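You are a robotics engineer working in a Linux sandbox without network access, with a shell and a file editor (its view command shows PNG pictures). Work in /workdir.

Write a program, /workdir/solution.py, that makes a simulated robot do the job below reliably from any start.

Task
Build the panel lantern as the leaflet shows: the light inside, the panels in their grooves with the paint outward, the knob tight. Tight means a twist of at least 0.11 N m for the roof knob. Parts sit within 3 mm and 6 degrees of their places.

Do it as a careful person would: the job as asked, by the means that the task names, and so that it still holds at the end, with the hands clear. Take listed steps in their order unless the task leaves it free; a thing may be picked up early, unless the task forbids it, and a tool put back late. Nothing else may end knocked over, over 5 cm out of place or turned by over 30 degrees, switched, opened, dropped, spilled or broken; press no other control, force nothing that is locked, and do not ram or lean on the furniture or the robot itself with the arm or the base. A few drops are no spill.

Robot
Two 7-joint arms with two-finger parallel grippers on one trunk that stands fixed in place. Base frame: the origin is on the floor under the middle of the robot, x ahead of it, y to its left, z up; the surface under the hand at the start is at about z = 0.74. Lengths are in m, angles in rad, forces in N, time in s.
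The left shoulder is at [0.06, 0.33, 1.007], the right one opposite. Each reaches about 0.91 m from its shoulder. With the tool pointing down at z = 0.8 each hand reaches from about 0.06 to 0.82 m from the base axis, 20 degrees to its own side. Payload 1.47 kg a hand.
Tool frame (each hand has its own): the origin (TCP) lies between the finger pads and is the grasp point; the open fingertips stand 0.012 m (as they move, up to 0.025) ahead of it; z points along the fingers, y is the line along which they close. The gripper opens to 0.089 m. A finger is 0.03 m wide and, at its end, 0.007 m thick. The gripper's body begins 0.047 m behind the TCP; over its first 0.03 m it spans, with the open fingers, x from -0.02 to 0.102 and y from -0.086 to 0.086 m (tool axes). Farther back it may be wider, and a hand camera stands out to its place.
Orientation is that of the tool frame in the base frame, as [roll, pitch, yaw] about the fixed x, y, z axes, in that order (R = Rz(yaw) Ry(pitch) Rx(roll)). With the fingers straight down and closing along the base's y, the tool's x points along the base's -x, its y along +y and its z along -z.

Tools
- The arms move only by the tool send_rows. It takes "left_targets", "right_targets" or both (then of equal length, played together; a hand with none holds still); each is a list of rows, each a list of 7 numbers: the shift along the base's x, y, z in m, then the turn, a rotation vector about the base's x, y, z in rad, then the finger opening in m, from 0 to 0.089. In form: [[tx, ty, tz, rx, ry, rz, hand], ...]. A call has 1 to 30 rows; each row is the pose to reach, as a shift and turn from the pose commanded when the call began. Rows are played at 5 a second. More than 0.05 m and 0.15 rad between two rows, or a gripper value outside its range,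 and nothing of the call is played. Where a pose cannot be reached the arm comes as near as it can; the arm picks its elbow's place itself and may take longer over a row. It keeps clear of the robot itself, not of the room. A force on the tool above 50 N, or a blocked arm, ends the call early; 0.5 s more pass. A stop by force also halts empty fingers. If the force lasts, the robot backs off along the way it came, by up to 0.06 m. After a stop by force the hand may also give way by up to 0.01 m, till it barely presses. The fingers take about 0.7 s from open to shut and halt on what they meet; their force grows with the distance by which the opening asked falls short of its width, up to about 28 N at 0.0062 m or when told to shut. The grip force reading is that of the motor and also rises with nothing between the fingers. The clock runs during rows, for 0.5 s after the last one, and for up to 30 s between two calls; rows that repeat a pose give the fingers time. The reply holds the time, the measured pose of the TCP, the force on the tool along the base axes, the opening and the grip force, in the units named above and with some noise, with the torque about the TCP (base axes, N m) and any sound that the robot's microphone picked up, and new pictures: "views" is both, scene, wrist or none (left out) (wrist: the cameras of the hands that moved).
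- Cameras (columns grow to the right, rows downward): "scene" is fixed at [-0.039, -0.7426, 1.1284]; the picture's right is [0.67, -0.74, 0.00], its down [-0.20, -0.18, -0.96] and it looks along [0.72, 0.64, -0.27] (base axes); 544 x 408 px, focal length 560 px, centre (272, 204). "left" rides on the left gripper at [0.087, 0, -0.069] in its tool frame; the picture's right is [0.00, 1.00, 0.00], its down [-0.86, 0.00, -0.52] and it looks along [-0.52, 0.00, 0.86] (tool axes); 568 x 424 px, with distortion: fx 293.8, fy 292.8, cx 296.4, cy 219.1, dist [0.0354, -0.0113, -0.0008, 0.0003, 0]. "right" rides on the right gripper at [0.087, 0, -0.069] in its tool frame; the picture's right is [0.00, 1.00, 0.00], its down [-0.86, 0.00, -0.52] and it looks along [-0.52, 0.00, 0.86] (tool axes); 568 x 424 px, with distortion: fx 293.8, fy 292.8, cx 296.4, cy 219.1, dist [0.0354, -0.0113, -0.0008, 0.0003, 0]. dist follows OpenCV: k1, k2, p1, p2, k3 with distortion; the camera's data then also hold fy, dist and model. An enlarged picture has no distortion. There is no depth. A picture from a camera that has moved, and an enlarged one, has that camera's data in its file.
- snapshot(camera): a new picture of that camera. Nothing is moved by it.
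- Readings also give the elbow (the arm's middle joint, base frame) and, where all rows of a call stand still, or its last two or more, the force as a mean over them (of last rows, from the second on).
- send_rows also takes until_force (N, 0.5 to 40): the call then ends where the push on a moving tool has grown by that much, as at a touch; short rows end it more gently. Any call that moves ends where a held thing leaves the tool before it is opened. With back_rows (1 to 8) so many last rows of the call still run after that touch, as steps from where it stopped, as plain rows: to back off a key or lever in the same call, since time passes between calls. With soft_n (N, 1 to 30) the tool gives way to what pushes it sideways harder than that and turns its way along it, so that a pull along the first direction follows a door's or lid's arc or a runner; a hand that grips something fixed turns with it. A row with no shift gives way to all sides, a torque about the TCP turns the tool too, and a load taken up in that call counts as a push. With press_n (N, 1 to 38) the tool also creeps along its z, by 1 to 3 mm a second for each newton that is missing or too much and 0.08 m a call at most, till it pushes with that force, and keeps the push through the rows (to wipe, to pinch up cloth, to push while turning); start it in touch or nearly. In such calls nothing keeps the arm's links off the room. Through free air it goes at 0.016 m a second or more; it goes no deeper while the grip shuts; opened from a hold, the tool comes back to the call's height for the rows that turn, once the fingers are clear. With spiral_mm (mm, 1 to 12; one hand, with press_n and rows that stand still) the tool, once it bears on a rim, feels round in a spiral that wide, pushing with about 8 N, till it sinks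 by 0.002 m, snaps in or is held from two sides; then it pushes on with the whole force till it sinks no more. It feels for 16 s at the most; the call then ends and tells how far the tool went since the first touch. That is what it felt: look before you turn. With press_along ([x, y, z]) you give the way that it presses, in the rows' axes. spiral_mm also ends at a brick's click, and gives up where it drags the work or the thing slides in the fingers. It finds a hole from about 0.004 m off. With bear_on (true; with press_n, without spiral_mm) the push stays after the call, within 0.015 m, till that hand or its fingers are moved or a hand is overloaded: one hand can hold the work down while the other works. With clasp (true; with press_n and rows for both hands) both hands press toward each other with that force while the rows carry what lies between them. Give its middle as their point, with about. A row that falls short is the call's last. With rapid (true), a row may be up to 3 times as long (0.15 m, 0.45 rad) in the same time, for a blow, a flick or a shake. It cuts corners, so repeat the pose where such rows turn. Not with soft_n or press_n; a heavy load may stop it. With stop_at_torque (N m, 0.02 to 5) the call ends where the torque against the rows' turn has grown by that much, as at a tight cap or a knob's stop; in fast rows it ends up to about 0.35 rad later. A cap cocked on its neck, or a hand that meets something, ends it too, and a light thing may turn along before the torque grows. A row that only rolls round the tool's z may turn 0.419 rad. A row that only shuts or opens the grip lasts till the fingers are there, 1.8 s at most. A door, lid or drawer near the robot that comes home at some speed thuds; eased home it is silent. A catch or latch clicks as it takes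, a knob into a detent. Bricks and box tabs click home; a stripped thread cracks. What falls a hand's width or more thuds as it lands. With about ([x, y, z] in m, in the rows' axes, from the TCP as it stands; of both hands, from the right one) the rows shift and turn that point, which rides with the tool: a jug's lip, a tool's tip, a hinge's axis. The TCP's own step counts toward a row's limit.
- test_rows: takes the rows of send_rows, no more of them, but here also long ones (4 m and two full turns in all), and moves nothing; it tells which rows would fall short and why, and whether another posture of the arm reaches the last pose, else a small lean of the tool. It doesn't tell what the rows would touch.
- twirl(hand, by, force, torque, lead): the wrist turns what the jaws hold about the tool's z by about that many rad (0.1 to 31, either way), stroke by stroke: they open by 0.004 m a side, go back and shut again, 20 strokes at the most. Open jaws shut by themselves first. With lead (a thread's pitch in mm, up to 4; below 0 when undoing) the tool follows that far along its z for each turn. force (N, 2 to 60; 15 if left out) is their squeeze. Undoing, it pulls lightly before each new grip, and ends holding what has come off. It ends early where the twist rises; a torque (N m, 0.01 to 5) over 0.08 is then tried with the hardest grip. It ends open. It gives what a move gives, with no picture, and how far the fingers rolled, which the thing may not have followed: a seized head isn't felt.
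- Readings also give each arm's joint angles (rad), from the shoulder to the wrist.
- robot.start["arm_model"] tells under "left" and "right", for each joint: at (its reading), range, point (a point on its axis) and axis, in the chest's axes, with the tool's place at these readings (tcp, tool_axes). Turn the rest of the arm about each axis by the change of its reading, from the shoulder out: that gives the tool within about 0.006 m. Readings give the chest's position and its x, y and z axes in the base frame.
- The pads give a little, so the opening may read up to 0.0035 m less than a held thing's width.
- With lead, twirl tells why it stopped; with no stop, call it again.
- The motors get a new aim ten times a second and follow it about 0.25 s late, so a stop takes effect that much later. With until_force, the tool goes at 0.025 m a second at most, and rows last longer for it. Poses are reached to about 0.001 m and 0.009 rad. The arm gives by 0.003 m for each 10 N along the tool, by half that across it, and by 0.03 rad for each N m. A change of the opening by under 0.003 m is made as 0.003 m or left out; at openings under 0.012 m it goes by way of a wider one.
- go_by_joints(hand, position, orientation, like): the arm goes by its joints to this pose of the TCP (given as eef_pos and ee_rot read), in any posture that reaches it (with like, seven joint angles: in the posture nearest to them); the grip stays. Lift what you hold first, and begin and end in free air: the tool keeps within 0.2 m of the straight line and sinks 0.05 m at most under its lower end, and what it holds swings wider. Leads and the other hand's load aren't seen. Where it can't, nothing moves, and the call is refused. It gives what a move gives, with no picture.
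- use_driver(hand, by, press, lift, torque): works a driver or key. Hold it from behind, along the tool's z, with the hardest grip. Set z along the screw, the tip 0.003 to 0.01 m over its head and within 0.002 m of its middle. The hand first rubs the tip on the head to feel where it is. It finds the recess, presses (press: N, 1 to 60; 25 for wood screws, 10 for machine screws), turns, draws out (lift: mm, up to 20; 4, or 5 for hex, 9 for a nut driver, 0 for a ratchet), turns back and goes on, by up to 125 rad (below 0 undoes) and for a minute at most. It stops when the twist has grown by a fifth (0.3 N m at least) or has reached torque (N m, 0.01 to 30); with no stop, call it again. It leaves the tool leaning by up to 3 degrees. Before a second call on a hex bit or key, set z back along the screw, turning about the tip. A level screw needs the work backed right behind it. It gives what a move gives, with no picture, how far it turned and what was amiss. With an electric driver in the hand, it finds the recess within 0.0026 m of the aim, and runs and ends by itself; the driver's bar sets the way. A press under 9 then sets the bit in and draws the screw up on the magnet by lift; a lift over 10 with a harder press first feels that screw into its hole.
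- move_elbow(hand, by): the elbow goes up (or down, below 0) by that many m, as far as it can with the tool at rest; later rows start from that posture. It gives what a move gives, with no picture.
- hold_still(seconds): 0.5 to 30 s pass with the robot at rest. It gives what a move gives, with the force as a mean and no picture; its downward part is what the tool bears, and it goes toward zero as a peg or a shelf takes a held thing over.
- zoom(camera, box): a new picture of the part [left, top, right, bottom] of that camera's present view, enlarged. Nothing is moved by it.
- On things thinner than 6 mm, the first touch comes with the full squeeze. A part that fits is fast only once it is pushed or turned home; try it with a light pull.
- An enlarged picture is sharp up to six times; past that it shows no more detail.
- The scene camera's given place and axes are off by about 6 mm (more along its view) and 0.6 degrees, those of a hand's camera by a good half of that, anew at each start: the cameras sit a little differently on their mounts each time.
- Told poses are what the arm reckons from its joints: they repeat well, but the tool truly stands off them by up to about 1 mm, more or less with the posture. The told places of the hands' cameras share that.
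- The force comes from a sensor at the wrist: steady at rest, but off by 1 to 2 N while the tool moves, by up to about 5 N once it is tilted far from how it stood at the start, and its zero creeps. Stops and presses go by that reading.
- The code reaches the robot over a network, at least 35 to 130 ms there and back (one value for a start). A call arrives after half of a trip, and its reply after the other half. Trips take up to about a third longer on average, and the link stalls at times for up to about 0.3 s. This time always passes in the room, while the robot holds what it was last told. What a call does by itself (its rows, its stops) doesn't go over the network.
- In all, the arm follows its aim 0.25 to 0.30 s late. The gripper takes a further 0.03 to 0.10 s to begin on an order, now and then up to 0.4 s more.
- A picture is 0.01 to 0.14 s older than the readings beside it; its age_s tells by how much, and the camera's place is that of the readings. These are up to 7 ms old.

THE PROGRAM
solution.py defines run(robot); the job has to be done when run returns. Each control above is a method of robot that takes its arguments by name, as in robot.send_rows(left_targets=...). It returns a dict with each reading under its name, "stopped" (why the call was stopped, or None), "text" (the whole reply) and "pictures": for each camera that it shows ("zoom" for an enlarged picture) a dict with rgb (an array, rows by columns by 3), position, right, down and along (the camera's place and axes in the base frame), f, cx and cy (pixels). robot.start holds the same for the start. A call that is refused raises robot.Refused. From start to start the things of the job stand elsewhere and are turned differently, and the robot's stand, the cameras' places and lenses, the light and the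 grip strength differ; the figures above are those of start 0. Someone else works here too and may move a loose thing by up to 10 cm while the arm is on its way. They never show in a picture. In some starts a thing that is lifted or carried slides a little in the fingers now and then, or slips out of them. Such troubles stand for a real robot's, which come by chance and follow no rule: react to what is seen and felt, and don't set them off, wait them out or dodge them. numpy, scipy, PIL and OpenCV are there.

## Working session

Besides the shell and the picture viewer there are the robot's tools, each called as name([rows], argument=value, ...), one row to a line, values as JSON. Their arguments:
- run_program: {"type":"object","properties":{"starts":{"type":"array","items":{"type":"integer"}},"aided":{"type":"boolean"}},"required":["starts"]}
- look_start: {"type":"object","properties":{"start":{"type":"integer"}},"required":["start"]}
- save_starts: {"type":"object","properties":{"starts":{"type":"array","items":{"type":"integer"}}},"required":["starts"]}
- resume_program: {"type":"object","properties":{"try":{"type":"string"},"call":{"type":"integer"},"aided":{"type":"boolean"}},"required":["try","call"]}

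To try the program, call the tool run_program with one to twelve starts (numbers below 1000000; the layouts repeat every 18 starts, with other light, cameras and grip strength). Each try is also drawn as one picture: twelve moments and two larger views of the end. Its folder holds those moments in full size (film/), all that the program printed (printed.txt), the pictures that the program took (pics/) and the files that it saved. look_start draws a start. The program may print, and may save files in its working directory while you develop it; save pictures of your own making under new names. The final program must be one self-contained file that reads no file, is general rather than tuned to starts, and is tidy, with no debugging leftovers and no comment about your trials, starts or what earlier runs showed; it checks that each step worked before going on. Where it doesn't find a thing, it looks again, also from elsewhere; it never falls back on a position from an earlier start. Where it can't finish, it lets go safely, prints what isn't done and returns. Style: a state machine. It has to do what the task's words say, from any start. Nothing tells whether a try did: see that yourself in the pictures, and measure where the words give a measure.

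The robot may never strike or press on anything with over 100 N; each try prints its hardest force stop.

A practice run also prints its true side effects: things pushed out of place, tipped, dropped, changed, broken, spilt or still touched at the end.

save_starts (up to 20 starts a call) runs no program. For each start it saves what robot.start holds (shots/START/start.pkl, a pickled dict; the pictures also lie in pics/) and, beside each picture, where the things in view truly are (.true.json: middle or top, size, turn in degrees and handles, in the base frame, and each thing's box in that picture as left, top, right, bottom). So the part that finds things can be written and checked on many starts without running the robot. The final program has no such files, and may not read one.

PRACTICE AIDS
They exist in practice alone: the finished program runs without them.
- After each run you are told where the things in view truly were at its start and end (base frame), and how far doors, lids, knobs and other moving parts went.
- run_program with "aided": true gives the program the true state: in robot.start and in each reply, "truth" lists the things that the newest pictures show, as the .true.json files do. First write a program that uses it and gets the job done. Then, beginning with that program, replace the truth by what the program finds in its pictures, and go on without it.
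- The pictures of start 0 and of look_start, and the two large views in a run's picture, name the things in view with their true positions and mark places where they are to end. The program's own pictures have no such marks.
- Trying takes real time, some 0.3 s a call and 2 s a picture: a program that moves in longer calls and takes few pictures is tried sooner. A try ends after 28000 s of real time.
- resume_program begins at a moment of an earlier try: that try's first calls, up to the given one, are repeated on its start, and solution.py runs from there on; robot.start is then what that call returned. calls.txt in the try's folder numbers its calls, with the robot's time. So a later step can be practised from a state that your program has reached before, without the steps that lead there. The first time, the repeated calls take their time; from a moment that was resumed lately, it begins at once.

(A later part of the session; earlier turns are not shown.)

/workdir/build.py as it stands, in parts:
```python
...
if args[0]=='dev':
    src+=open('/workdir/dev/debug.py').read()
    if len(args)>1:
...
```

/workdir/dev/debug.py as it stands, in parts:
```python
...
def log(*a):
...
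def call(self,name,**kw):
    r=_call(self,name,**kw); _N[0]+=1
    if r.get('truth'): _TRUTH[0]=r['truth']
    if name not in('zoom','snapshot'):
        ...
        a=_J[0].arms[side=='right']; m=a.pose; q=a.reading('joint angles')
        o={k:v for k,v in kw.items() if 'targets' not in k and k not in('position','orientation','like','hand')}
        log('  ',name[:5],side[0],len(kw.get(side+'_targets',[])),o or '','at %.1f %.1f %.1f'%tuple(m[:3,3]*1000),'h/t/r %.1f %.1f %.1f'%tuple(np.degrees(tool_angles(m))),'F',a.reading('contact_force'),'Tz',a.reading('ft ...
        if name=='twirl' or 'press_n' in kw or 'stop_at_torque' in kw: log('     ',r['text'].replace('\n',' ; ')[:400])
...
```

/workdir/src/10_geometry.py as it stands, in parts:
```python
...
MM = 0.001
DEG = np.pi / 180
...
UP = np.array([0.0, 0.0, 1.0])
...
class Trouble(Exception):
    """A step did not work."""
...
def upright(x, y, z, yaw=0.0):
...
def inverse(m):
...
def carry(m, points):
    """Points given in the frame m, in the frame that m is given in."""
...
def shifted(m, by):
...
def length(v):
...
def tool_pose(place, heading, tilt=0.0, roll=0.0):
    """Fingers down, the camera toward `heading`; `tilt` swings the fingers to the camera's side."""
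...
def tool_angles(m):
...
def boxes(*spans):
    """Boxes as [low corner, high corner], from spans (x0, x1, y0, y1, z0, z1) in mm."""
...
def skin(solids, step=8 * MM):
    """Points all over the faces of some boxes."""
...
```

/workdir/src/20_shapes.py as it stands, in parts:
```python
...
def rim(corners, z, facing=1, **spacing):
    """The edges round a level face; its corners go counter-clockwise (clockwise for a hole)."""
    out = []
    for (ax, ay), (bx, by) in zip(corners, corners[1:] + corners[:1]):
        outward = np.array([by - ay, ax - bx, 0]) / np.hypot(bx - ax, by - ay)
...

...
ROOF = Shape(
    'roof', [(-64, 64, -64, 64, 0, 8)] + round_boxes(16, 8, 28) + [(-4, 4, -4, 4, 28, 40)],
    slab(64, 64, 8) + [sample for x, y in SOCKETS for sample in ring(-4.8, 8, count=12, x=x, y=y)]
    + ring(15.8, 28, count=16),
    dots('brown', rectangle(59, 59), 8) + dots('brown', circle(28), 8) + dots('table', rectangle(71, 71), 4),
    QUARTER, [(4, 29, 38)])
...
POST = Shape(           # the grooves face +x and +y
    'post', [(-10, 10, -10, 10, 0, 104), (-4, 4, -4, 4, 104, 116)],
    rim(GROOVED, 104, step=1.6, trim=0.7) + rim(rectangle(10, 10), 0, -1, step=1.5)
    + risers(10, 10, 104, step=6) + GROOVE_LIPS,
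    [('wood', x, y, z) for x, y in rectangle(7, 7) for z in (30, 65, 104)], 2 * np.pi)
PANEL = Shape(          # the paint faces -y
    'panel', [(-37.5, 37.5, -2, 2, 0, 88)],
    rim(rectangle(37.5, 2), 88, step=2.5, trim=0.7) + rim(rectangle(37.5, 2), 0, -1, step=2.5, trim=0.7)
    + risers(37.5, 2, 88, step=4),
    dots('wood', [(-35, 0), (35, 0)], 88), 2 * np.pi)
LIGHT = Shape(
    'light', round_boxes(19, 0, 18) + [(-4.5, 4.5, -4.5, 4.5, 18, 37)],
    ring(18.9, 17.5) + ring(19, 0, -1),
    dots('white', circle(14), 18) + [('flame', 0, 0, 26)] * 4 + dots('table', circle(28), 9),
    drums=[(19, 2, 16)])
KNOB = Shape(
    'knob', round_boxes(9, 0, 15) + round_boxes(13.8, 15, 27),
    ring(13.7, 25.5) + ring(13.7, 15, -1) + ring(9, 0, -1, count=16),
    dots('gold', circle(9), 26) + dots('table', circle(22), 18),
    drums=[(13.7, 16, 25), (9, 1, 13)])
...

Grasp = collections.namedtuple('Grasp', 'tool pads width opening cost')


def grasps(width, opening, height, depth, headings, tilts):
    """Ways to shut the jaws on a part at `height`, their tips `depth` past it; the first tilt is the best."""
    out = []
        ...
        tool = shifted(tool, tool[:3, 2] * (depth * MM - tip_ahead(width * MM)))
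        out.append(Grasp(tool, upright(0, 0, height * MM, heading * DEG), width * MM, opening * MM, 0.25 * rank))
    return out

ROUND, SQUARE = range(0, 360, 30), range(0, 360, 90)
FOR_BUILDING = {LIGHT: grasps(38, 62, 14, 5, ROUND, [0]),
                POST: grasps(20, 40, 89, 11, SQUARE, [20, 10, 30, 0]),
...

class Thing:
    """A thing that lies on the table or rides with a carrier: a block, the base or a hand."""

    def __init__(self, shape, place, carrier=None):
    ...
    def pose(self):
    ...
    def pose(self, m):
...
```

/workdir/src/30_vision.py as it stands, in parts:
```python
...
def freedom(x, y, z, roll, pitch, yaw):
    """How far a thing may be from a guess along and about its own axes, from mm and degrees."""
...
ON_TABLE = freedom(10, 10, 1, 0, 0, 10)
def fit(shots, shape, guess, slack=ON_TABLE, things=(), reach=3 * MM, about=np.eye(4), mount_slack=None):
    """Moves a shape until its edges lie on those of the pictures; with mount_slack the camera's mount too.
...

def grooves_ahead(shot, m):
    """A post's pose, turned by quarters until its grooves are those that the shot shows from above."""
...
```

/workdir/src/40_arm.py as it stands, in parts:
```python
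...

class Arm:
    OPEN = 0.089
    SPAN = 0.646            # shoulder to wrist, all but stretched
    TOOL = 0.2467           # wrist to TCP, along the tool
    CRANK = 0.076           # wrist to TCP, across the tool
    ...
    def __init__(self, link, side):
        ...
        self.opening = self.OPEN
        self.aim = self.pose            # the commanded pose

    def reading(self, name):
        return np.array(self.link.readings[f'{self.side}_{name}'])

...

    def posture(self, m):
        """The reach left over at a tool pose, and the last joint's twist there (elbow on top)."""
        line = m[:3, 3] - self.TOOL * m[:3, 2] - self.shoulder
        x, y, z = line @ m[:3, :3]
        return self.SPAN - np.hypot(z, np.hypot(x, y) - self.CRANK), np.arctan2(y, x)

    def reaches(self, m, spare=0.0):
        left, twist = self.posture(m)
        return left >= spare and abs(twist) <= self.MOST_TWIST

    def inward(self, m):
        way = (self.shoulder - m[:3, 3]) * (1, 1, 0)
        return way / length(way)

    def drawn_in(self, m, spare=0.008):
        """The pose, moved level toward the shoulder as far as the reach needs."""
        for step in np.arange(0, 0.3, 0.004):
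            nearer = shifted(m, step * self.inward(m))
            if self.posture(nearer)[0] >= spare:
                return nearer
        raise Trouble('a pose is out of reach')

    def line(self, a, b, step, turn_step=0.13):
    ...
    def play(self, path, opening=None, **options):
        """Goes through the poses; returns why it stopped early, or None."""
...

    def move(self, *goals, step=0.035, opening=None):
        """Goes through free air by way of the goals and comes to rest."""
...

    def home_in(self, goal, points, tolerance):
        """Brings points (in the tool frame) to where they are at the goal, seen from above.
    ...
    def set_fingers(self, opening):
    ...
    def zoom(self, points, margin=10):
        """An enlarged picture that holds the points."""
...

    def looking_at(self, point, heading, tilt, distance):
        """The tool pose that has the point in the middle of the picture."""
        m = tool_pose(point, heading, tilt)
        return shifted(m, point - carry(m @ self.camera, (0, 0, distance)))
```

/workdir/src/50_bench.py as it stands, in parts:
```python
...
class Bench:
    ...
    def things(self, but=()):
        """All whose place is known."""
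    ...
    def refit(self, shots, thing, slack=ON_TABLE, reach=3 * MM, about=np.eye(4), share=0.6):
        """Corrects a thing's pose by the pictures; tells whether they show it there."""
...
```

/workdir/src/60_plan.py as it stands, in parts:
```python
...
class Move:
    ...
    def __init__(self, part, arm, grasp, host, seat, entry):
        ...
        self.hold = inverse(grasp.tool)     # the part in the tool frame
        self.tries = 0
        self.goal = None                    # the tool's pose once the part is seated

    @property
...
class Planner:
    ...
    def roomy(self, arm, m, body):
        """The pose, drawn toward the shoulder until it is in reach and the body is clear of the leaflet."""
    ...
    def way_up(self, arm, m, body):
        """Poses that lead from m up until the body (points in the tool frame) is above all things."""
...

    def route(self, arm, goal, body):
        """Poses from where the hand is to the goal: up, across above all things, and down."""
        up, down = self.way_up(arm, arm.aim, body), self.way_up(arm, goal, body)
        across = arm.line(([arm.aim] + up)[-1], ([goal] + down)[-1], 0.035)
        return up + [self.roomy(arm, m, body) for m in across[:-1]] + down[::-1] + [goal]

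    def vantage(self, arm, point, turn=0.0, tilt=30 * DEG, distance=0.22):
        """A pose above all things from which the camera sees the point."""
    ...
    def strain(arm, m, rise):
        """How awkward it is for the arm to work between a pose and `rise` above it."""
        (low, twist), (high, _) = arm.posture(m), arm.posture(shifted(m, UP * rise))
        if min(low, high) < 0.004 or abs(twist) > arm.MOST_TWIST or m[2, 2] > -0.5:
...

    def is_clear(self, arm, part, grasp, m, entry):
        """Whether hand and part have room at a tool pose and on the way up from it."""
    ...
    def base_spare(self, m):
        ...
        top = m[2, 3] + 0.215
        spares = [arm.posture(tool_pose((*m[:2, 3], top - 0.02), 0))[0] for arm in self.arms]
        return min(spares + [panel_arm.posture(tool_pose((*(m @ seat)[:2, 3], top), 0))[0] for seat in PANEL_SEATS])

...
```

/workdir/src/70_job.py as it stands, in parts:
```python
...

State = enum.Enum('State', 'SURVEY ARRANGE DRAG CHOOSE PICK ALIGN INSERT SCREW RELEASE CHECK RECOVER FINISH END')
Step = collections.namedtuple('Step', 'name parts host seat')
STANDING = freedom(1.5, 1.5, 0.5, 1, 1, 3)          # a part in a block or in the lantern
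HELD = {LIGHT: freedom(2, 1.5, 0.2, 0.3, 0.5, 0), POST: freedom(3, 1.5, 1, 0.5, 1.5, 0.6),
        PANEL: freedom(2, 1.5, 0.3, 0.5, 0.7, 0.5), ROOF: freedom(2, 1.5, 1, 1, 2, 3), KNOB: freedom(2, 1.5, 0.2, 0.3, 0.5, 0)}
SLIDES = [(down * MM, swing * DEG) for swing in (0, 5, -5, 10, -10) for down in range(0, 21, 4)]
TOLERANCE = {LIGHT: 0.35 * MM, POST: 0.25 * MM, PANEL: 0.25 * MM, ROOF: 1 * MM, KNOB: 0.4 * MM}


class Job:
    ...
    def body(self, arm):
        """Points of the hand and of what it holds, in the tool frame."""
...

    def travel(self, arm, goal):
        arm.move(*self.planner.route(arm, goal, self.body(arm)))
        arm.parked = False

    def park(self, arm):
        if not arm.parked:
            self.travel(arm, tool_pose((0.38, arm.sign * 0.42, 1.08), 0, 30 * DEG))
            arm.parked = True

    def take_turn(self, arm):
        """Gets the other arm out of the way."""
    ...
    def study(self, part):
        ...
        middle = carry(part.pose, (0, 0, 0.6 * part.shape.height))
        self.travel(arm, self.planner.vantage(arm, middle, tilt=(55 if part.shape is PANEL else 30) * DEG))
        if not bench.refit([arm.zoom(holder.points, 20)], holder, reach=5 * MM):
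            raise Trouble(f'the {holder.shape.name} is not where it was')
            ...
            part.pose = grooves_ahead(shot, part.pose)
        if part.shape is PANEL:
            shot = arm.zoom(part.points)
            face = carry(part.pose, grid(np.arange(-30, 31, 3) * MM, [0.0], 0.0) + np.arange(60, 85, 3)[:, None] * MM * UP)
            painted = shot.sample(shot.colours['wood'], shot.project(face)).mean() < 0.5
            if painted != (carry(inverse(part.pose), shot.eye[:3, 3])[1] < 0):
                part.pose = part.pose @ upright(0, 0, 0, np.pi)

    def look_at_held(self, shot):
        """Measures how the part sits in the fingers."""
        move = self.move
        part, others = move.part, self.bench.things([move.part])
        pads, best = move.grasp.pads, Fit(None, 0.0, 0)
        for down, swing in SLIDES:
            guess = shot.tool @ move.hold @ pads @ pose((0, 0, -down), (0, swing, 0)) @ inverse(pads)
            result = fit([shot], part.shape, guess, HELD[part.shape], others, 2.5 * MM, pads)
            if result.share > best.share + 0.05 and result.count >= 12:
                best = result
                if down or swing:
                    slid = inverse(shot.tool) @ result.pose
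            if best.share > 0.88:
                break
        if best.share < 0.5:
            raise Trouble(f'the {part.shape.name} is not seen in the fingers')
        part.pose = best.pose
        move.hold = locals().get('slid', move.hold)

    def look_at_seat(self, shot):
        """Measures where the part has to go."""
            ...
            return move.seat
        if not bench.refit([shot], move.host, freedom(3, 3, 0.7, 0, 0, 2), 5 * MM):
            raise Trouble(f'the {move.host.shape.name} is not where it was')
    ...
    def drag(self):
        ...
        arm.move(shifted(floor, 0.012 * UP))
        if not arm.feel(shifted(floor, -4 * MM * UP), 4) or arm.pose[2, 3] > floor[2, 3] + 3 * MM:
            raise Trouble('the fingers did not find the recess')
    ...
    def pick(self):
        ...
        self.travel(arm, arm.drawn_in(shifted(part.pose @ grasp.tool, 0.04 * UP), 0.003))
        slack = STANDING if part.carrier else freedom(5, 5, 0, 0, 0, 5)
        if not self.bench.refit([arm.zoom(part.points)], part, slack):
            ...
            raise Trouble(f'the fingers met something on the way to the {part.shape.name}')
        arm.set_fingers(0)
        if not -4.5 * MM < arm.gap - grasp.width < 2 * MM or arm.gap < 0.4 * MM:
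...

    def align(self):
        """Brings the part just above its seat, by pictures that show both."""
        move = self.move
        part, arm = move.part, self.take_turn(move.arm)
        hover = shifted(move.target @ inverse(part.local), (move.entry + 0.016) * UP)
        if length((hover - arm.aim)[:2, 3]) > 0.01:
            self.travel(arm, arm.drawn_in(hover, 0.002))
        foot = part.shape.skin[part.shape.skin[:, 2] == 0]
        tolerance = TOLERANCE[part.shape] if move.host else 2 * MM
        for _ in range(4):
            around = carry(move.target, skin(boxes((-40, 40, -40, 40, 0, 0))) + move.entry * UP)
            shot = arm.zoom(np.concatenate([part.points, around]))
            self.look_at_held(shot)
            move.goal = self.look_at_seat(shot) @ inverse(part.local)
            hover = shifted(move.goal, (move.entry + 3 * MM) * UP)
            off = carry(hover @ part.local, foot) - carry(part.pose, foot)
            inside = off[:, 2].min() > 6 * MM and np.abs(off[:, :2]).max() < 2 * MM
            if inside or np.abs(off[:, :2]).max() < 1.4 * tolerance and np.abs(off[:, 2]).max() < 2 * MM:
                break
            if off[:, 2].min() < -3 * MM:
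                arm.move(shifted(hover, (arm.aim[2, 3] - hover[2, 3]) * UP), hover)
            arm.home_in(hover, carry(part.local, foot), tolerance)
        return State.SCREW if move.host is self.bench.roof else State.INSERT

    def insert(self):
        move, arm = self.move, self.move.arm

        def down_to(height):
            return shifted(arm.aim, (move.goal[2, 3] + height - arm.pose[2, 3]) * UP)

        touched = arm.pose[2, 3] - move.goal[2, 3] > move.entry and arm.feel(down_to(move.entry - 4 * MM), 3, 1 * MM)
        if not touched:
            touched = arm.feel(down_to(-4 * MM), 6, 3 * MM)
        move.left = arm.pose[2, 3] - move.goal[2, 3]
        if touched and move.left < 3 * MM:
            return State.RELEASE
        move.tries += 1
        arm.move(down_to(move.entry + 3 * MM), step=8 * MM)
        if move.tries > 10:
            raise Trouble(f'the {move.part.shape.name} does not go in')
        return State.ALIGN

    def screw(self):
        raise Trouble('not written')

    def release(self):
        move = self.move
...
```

View /workdir/pics/a.png

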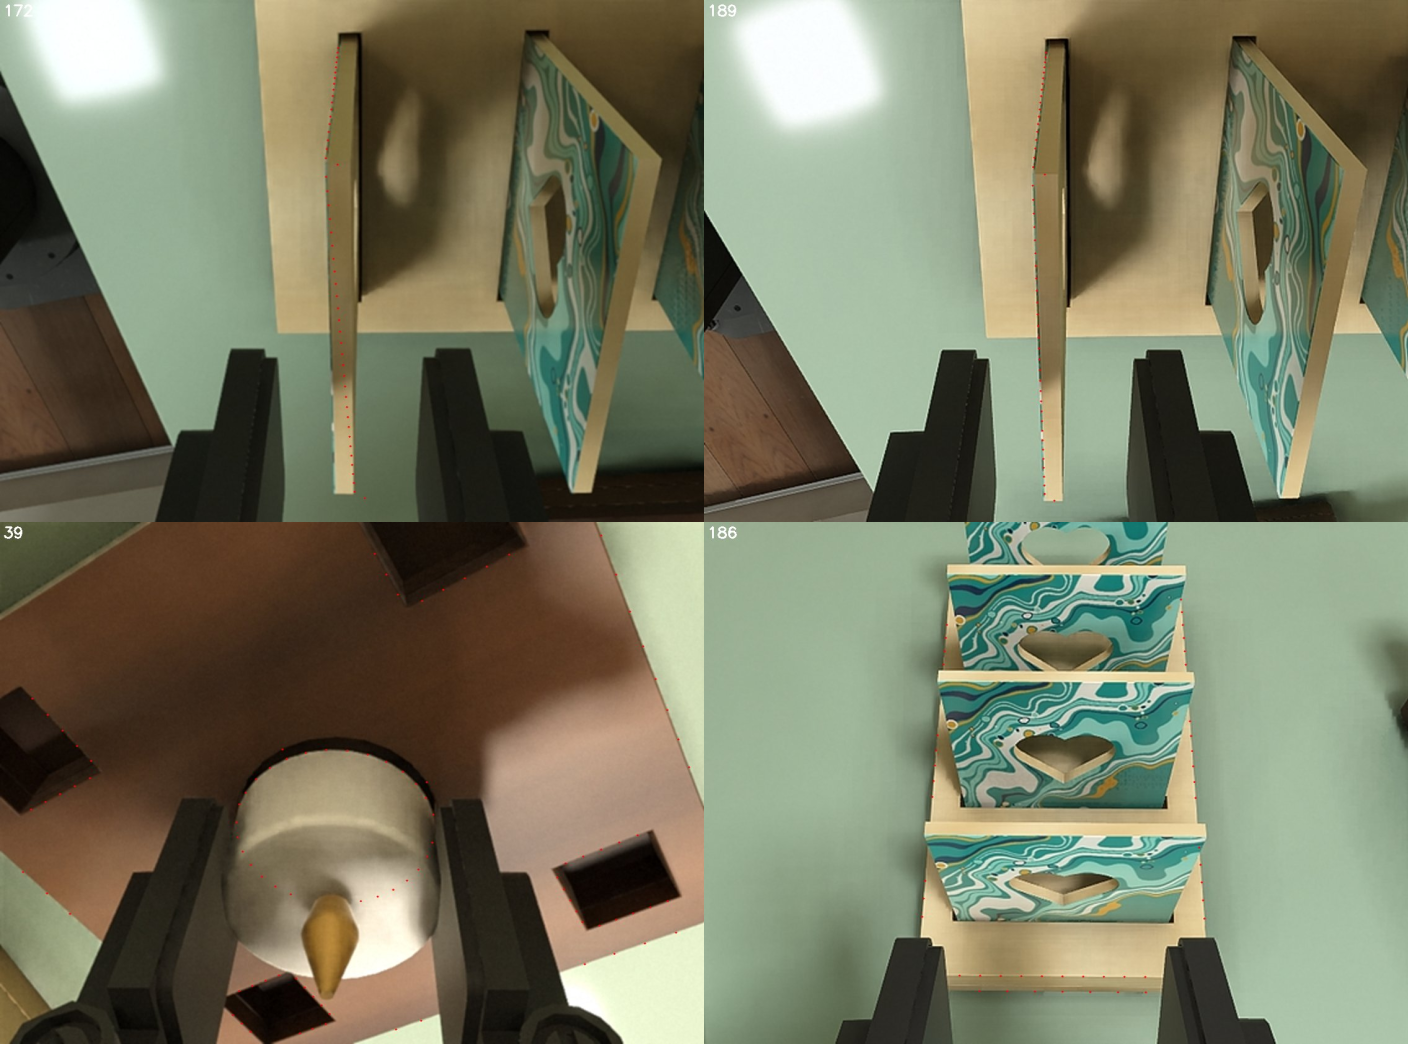

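```bash
cd /workdir && cat > dev/ed.py <<'E'
def sub(f,a,b):
    f='/workdir/'+f; s=open(f).read(); assert s.count(a)==1,(f,a[:80],s.count(a)); open(f,'w').write(s.replace(a,b))
def cut(f,a,z,b):
    """replace from a up to (not including) z"""
    f='/workdir/'+f; s=open(f).read(); assert s.count(a)==1,(f,a[:80],s.count(a)); i=s.index(a); j=s.index(z,i+1) if z else len(s); open(f,'w').write(s[:i]+b+s[j:])
G,S,V,A,B,P,J,D='src/10_geometry.py','src/20_shapes.py','src/30_vision.py','src/40_arm.py','src/50_bench.py','src/60_plan.py','src/70_job.py','dev/debug.py'
E
python3 - <<'E'
import sys; sys.path.insert(0,'dev')
from ed import *
sub(A,'''class Arm:
    OPEN = 0.089
    SPAN = 0.646            # shoulder to wrist, all but stretched
''','''Posture = collections.namedtuple('Posture', 'spare twist bend')


class Arm:
    OPEN = 0.089
    UPPER, FORE = 0.2977, 0.3512
    SPAN = 0.646            # shoulder to wrist, all but stretched
''')
cut(A,'    def posture(self, m):','    def inward','''    def posture(self, m):
        """With the elbow on top: the reach left over, the last joint's twist and the wrist's downward bend."""
        line = m[:3, 3] - self.TOOL * m[:3, 2] - self.shoulder
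        x, y, z = line @ m[:3, :3]
        wrist = line - self.CRANK * m[:3, :2] @ (x, y) / np.hypot(x, y)
        span, level = length(wrist), np.hypot(*wrist[:2])
        corner = np.arccos(np.clip((span ** 2 + self.FORE ** 2 - self.UPPER ** 2) / (2 * span * self.FORE), -1, 1))
        forearm_dip = corner + 0.22 - np.arctan2(wrist[2], level)
        tool_dip = np.arctan2(-m[2, 2], m[:2, 2] @ wrist[:2] / level)
        return Posture(self.SPAN - span, np.arctan2(y, x), tool_dip - forearm_dip)

    def reaches(self, m, spare=0.0):
        posture = self.posture(m)
        return posture.spare >= spare and abs(posture.twist) <= self.MOST_TWIST

    @property
    def wound_up(self):
        """Whether the elbow or the wrist has wandered far from its usual posture."""
        joints = self.reading('joint angles')
        return abs(joints[2]) > 1.3 or abs(joints[4]) > 1.7 or joints[5] < 0

''')
sub(A,"if self.posture(nearer)[0] >= spare:","if self.posture(nearer).spare >= spare:")
cut(A,'    def move(self','    def home_in','''    def path(self, goals, step):
        return [m for a, b in zip([self.aim, *goals], goals) for m in self.line(a, b, step)]

    def move(self, *goals, step=0.035):
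        """Goes through free air by way of the goals and comes to rest."""
        stopped = self.play(self.path(goals, step) + [goals[-1]])
        if stopped or length(self.pose[:3, 3] - goals[-1][:3, 3]) > 4 * MM:
            raise Trouble(f'the {self.side} hand did not arrive: {stopped or "out of reach"}')

    def feel(self, *goals, force, step=5 * MM):
        """Goes slowly by way of the goals; tells whether a touch stopped it."""
        stopped = self.play(self.path(goals, step), until_force=force)
        if stopped and 'left the tool' in stopped:
            raise Trouble(f'the {self.side} hand lost what it held')
        return stopped is not None

''')
sub(A,"        self.aim = self.pose\n\n\n","        self.aim = self.pose\n\n")
cut(A,'    def looking_at',None,'''    def looking_at(self, point, heading, tilt, distance):
        """The tool pose that has the point in the middle of the picture, or above it where the wrist bends no further."""
        eye = point - distance * (tool_pose(point, heading, tilt) @ self.camera)[:3, 2]
        for less in np.arange(0, 26, 5) * DEG:
            m = tool_pose(point, heading, tilt - less)
            m = shifted(m, eye - (m @ self.camera)[:3, 3])
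            if self.posture(m).bend > 0.2:
                break
        return m
''')
cut(P,'    def route(self','    def vantage','''    def route(self, arm, goal, body):
        """Two lists of poses from where the hand is to the goal: up and across above all things, then down."""
        up, down = self.way_up(arm, arm.aim, body), self.way_up(arm, goal, body)[::-1] + [goal]
        across = arm.line(([arm.aim] + up)[-1], down[0], 0.035)
        return up + [self.roomy(arm, m, body) for m in across[:-1]] + down[:1], down[1:]

''')
cut(P,'        (low, twist), (high, _)','    def is_clear','''        low, high = arm.posture(m), arm.posture(shifted(m, UP * rise))
        spare = min(low.spare, high.spare)
        if spare < 0.004 or abs(low.twist) > arm.MOST_TWIST or low.bend < 0.05 or m[2, 2] > -0.5:
            return np.inf
        return 0.06 * low.twist ** 2 + 15 * max(0, 0.03 - spare) + 3 * max(0, 0.3 - low.bend)

''')
sub(P,"top - 0.02), 0))[0]","top - 0.02), 0)).spare")
sub(P,"top), 0))[0] for","top), 0)).spare for")
sub(P,"        self.tries = 0\n","        self.tries = 0\n        self.gauged = False                 # whether a touch has told how far the part hangs down\n")
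sub(V,'''def grooves_ahead(''','''def best_fit(shots, shape, guesses, *limits):
    """Fits from one guess after the other till one is good; a later one has to be clearly better."""
    best = None
    for guess in guesses:
        result = fit(shots, shape, guess, *limits)
        if best is None or result.share * result.count > (best.share + 0.06) * best.count:
            best = result
        if best.share > 0.85:
            break
    return best


def grooves_ahead(''')
sub(J,"PICK ALIGN INSERT SCREW","PICK ALIGN INSERT GAUGE SCREW")
cut(J,"SLIDES = [","TOLERANCE","")
sub(J,"KNOB: 0.4 * MM}\n",'''KNOB: 0.4 * MM}
SEARCH = [(0, 0), (0, 0), (1.8, 0), (-1.8, 0), (0, 1.8), (0, -1.8), (3.2, 1), (-3.2, -1), (2, -2), (-2, 2), (4.5, 0), (-4.5, 0)]
''')
cut(J,"    def travel(self","    def park",'''    def travel(self, arm, goal):
        across, down = self.planner.route(arm, goal, self.body(arm))
        arm.parked = False
        arm.move(*across)
        if down and arm.feel(*down, force=6):
            raise Trouble(f'the {arm.side} hand met something on its way down')

''')
sub(J,'''        self.travel(arm, self.planner.vantage(arm, middle, tilt=(55 if part.shape is PANEL else 30) * DEG))
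''','''        if part.shape is PANEL:
            middle += 0.07 * part.pose[:3, 1] * np.sign(part.pose[:3, 1] @ arm.inward(part.pose))
        self.travel(arm, self.planner.vantage(arm, middle))
''')
sub(J,'''            shot = arm.zoom(part.points)
            face''','''            shot = arm.zoom(part.points)
            if not bench.refit([shot], part, STANDING, 2 * MM):
                raise Trouble('a panel is not where it was')
            face''')
cut(J,"    def look_at_held","    def look_at_seat",'''    def look_at_held(self, shot):
        """Measures how the part sits in the fingers; it may have slid or swung."""
        move = self.move
        part, pads = move.part, move.grasp.pads
        slack, others = HELD[part.shape] * (1, 1, not move.gauged, 1, 1, 1), self.bench.things([part, move.host])
        slides = [(0, 0, 0), (2, 0, 0), (-2, 0, 0)] + [
            (0, down, swing) for swing in (0, 5, -5) for down in np.arange(0, move.grasp.overlap / MM, 4) if down or swing]
        guesses = (shot.tool @ move.hold @ pads @ pose((0, aside * MM, -down * MM), (0, swing * DEG, 0)) @ inverse(pads)
                   for aside, down, swing in slides)
        result = best_fit([shot], part.shape, guesses, slack, others, 2 * MM, pads)
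        if result.share < 0.5:
            raise Trouble(f'the {part.shape.name} is not seen in the fingers')
        part.pose = result.pose
        if length((part.local - move.hold)[:3, 3]) > 3 * MM:
            move.hold, move.gauged = part.local, False

''')
sub(J,"freedom(3, 3, 0.7, 0, 0, 2), 5 * MM)","freedom(3, 3, 0 if move.gauged else 0.7, 0, 0, 2), 5 * MM)")
sub(J,"if not arm.feel(shifted(floor, -4 * MM * UP), 4)","if not arm.feel(shifted(floor, -4 * MM * UP), force=4, step=2 * MM)")
cut(J,"        slack = STANDING if part.carrier else","        arm.set_fingers(0)",'''        shot = arm.zoom(part.points, 40 if part.carrier else 10)
        if part.carrier:
            self.bench.refit([shot], part.carrier, freedom(3, 3, 0, 0, 0, 1), 4 * MM)
        if not self.bench.refit([shot], part, *((STANDING, 2 * MM) if part.carrier else (ON_TABLE, 4 * MM))):
            raise Trouble(f'the {part.shape.name} is not where it was')
        goal = part.pose @ grasp.tool
        if arm.feel(shifted(goal, 0.03 * UP), goal, force=6):
            raise Trouble(f'the fingers met something on the way to the {part.shape.name}')
''')
cut(J,"    def align(self):","    def screw",'''    def align(self):
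        """Brings the part just above its seat, by pictures that show both."""
        move = self.move
        part, arm = move.part, self.take_turn(move.arm)
        foot = part.shape.skin[part.shape.skin[:, 2] == 0]
        tolerance = TOLERANCE[part.shape] if move.host else 2 * MM
        hover, way_down = shifted(move.target @ inverse(part.local), (move.entry + 4 * MM) * UP), []
        if length((hover - arm.aim)[:3, 3]) > 0.015:
            across, way_down = self.planner.route(arm, hover, self.body(arm))
            arm.parked = False
            arm.move(*across)
        for _ in range(4):
            around = carry(move.target, skin(boxes((-40, 40, -40, 40, 0, 0))) + move.entry * UP)
            shot = arm.zoom(np.concatenate([part.points, around]))
            self.look_at_held(shot)
            move.goal = self.look_at_seat(shot) @ inverse(part.local)
            search = tolerance * np.array([*SEARCH[move.tries], 0]) @ upright(0, 0, 0, tool_angles(move.goal)[0])[:3, :3].T
            hover = shifted(move.goal, (move.entry + 3 * MM) * UP + search)
            off = carry(hover @ part.local, foot) - carry(part.pose, foot)
            inside = off[:, 2].min() > 6 * MM and np.abs(off[:, :2]).max() < 2 * MM
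            if inside or np.abs(off[:, :2]).max() < 1.4 * tolerance and np.abs(off[:, 2]).max() < 2 * MM:
                break
            if way_down:
                way_down = [m for m in self.planner.way_up(arm, hover, self.body(arm))[::-1] if m[2, 3] < arm.aim[2, 3]]
                if arm.feel(*way_down, shifted(hover, 2 * MM * UP), force=4):
                    return State.GAUGE
                way_down = []
            else:
                arm.home_in(hover, carry(part.local, foot), tolerance)
        return State.SCREW if move.host is self.bench.roof else State.INSERT

    def height_left(self):
        return self.move.arm.pose[2, 3] - self.move.goal[2, 3]

    def at_height(self, height):
        """The pose straight above or below the present one that leaves the part so high over its seat."""
        return shifted(self.move.arm.aim, (height - self.height_left()) * UP)

    def insert(self):
        move, arm = self.move, self.move.arm
        touched = self.height_left() > move.entry and arm.feel(self.at_height(move.entry - 4 * MM), force=3, step=MM)
        if not touched:
            touched = arm.feel(self.at_height(-4 * MM), force=6, step=3 * MM)
        move.left = self.height_left()
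        if touched and self.height_left() < (min(0.3 * move.entry, 3 * MM) if move.host else 0.02):
            return State.RELEASE
        move.tries += 1
        if move.tries == len(SEARCH):
            raise Trouble(f'the {move.part.shape.name} does not go in')
        if not move.gauged or abs(self.height_left() - move.entry) > 1.5 * MM:
            return State.GAUGE
        arm.move(self.at_height(move.entry + 3 * MM))
        return State.ALIGN

    def gauge(self):
        """Touches down beside the seat, which tells how far the part hangs below the fingers."""
        move, arm = self.move, self.move.arm
        above = self.at_height(max(self.height_left(), move.entry) + 8 * MM)
        beside = 7.5 * MM * above[:3, 1]
        arm.move(above, shifted(above, beside), step=0.015)
        if not arm.feel(self.at_height(move.entry - 5 * MM), force=3, step=2 * MM):
            raise Trouble(f'the {move.part.shape.name} does not touch down where it should')
        lower = (self.height_left() - move.entry) * UP
        move.part.pose, move.goal = shifted(move.part.pose, -lower), shifted(move.goal, lower)
        move.hold, move.gauged = move.part.local, True
        above = self.at_height(move.entry + 4 * MM)
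        arm.move(above, shifted(above, -beside))
        return State.ALIGN

''')
sub(S,"'tool pads width opening cost'","'tool pads width opening overlap cost'")
sub(S,"def grasps(width, opening, height, depth, headings, tilts):\n    \"\"\"Ways to shut the jaws on a part at `height`, their tips `depth` past it; the first tilt is the best.\"\"\"",
"def grasps(width, opening, top, depth, headings, tilts):\n    \"\"\"Ways to shut the jaws on a part, their tips twice `depth` below its `top`; the first tilt is the best.\"\"\"")
sub(S,"    out = []\n    for heading, (rank, tilt)","    out, height = [], top - depth\n    for heading, (rank, tilt)")
sub(S,"out.append(Grasp(tool, upright(0, 0, height * MM, heading * DEG), width * MM, opening * MM, 0.25 * rank))",
"out.append(Grasp(tool, upright(0, 0, height * MM, heading * DEG),\n                         width * MM, opening * MM, 2 * depth * MM, 0.25 * rank))")
cut(S,"FOR_BUILDING = {","\n\nclass Thing",'''FOR_BUILDING = {LIGHT: grasps(38, 62, 18, 5, ROUND, [0]),
                POST: grasps(20, 40, 104, 16, SQUARE, [20, 10, 30, 0]),
                PANEL: grasps(4, 22, 88, 14, [0, 180], [0]),
                ROOF: grasps(32, 60, 28, 8.5, ROUND, [0]),
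                KNOB: grasps(27.5, 52, 26, 8, ROUND, [0])}
FOR_MOVING = {LIGHT: grasps(38, 62, 18, 5, ROUND, [0, 15, 30]),
              POST: grasps(20, 40, 104, 16, SQUARE, [20, 0, 40]),
              PANEL: grasps(75, 89, 88, 11, [90, 270], [20, 35, 5]),
              ROOF: grasps(32, 60, 28, 6.5, ROUND, [0, 15]),
              KNOB: grasps(27.5, 52, 26, 8, ROUND, [0, 15, 30])}
''')
sub(J,'''    def screw(self):
        raise Trouble('not written')
''','''    def screw(self):
        self.troubles = 99
        raise Trouble('not written')
''')
sub(D,"'q3 %.2f q7 %.2f/%.2f'%(q[2],q[6],a.posture(m)[1])","'q3 %.1f q5 %.1f q6 %.1f/%.1f q7 %.1f/%.1f'%(q[2],q[4],q[5],a.posture(m)[2],q[6],a.posture(m)[1])")
sub(D,"log('  ',name[:5],side[0],len(kw.get(side+'_targets',[])),o or ''","log('  ',name[:4],side[0],len(kw.get(side+'_targets',[])),' '.join('%s=%s'%(k[:7],v) for k,v in o.items())")
sub(D,"('STOP '+r['stopped'])","('STOP '+r['stopped'][11:70])")
E
python3 build.py dev
```

```text
(no output)
```

run_program(starts=[3,14,11], aided=true)

```text
start 3: the program ran to its end; ended at 75 s after 36 calls; force stops 0; side effects: none; picture: runs/014_start3/film.png
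truly, at the start (base frame, m): lantern base middle [0.574, -0.025, 0.751], turned 171.0 degrees; battery tea light middle [0.723, 0.277, 0.758], turned 86.0 degrees; grooved post middle [0.633, -0.183, 0.806], turned -90.0 degrees; grooved post middle [0.633, -0.243, 0.806], turned 90.0 degrees; grooved post middle [0.693, -0.183, 0.806], turned 0.0 degrees; grooved post middle [0.693, -0.243, 0.806], turned -180.0 degrees; poured panel middle [0.499, 0.188, 0.792], turned -102.0 degrees; poured panel middle [0.545, 0.178, 0.792], turned -102.0 degrees; poured panel middle [0.587, 0.169, 0.792], turned -102.0 degrees; poured panel middle [0.633, 0.16, 0.792], turned -102.0 degrees; lantern roof middle [0.565, -0.362, 0.76], turned -14.0 degrees; roof knob middle [0.729, -0.324, 0.754], turned 134.0 degrees; slotted block middle [0.566, 0.174, 0.751], turned -102.0 degrees; post block middle [0.663, -0.213, 0.752], turned -90.0 degrees
truly, at the end (base frame, m): lantern base middle [0.574, -0.025, 0.751], turned 171.0 degrees; battery tea light middle [0.719, 0.246, 0.758], turned 83.0 degrees; grooved post middle [0.633, -0.183, 0.806], turned -90.0 degrees; grooved post middle [0.633, -0.243, 0.806], turned 90.0 degrees; grooved post middle [0.693, -0.183, 0.806], turned 0.0 degrees; grooved post middle [0.693, -0.243, 0.806], turned -180.0 degrees; poured panel middle [0.499, 0.188, 0.792], turned -102.0 degrees; poured panel middle [0.545, 0.178, 0.792], turned -102.0 degrees; poured panel middle [0.587, 0.169, 0.792], turned -102.0 degrees; poured panel middle [0.633, 0.16, 0.792], turned -102.0 degrees; lantern roof middle [0.565, -0.362, 0.76], turned -14.0 degrees; roof knob middle [0.729, -0.324, 0.754], turned 134.0 degrees
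ALIGN: the left hand did not arrive: stopped in row 5 (left hand): the held thing left the tool; the commanded pose is now the measured one
Not done: the light, post 1, post 2, post 3, post 4, panel 1, panel 2, panel 3, panel 4, the roof, the knob

start 14: the program ran to its end; ended at 244 s after 159 calls; force stops 0; side effects: none; picture: runs/014_start14/film.png
truly, at the start (base frame, m): lantern base middle [0.508, -0.018, 0.751], turned 83.0 degrees; battery tea light middle [0.69, -0.009, 0.758], turned 163.0 degrees; grooved post middle [0.627, -0.076, 0.806], turned -98.0 degrees; grooved post middle [0.619, -0.135, 0.806], turned 82.0 degrees; grooved post middle [0.686, -0.084, 0.806], turned -8.0 degrees; grooved post middle [0.678, -0.143, 0.806], turned 172.0 degrees; poured panel middle [0.518, 0.204, 0.792], turned -106.0 degrees; poured panel middle [0.563, 0.191, 0.792], turned -106.0 degrees; poured panel middle [0.604, 0.18, 0.792], turned -106.0 degrees; poured panel middle [0.65, 0.167, 0.792], turned -106.0 degrees; lantern roof middle [0.496, -0.192, 0.76], turned -89.0 degrees; roof knob middle [0.759, -0.339, 0.754], turned 71.0 degrees; slotted block middle [0.584, 0.186, 0.751], turned -106.0 degrees; post block middle [0.652, -0.11, 0.752], turned -98.0 degrees
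truly, at the end (base frame, m): lantern base middle [0.507, -0.018, 0.751], turned 84.0 degrees; battery tea light middle [0.508, -0.019, 0.774], turned 157.0 degrees; grooved post middle [0.469, 0.03, 0.806], turned -96.0 degrees; grooved post middle [0.555, 0.02, 0.806], turned 174.0 degrees; grooved post middle [0.686, -0.084, 0.806], turned -8.0 degrees; grooved post middle [0.468, -0.058, 0.813], turned -6.0 degrees; poured panel middle [0.518, 0.204, 0.792], turned -106.0 degrees; poured panel middle [0.563, 0.191, 0.792], turned -106.0 degrees; poured panel middle [0.604, 0.18, 0.792], turned -106.0 degrees; poured panel middle [0.65, 0.167, 0.792], turned -106.0 degrees; lantern roof middle [0.496, -0.192, 0.76], turned -89.0 degrees; roof knob middle [0.759, -0.339, 0.754], turned 71.0 degrees
ALIGN: the right hand did not arrive: stopped in row 4 (right hand): the held thing left the tool; the commanded pose is now the measured one
Not done: post 3, post 4, panel 1, panel 2, panel 3, panel 4, the roof, the knob

start 11: the program ran to its end; ended at 299 s after 179 calls; force stops 0; side effects: none; picture: runs/014_start11/film.png
truly, at the start (base frame, m): lantern base middle [0.55, 0.006, 0.751], turned -79.0 degrees; battery tea light middle [0.59, 0.259, 0.758], turned 178.0 degrees; grooved post middle [0.657, -0.17, 0.806], turned -88.0 degrees; grooved post middle [0.659, -0.23, 0.806], turned 92.0 degrees; grooved post middle [0.717, -0.168, 0.806], turned 2.0 degrees; grooved post middle [0.719, -0.228, 0.806], turned -178.0 degrees; poured panel middle [0.504, 0.166, 0.792], turned -94.0 degrees; poured panel middle [0.551, 0.163, 0.792], turned -94.0 degrees; poured panel middle [0.593, 0.16, 0.792], turned -94.0 degrees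; poured panel middle [0.641, 0.157, 0.792], turned -94.0 degrees; lantern roof middle [0.571, -0.392, 0.76], turned 5.0 degrees; roof knob middle [0.658, -0.093, 0.754], turned 75.0 degrees; slotted block middle [0.572, 0.162, 0.751], turned -94.0 degrees
truly, at the end (base frame, m): lantern base middle [0.55, 0.006, 0.751], turned -79.0 degrees; battery tea light middle [0.55, 0.005, 0.774], turned 100.0 degrees; grooved post middle [0.499, 0.039, 0.806], turned -79.0 degrees; grooved post middle [0.584, 0.056, 0.806], turned -168.0 degrees; grooved post middle [0.717, -0.168, 0.806], turned 2.0 degrees; grooved post middle [0.596, -0.115, 0.75], turned 141.0 degrees; poured panel middle [0.504, 0.166, 0.792], turned -94.0 degrees; poured panel middle [0.551, 0.163, 0.792], turned -94.0 degrees; poured panel middle [0.593, 0.16, 0.792], turned -94.0 degrees; poured panel middle [0.641, 0.157, 0.792], turned -94.0 degrees; lantern roof middle [0.571, -0.392, 0.76], turned 5.0 degrees; roof knob middle [0.658, -0.093, 0.754], turned 75.0 degrees
GAUGE: the post does not touch down where it should
GAUGE: the post does not touch down where it should
ALIGN: the right hand did not arrive: stopped in row 8 (right hand): the held thing left the tool; the commanded pose is now the measured one
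Not done: post 3, post 4, panel 1, panel 2, panel 3, panel 4, the roof, the knob
```

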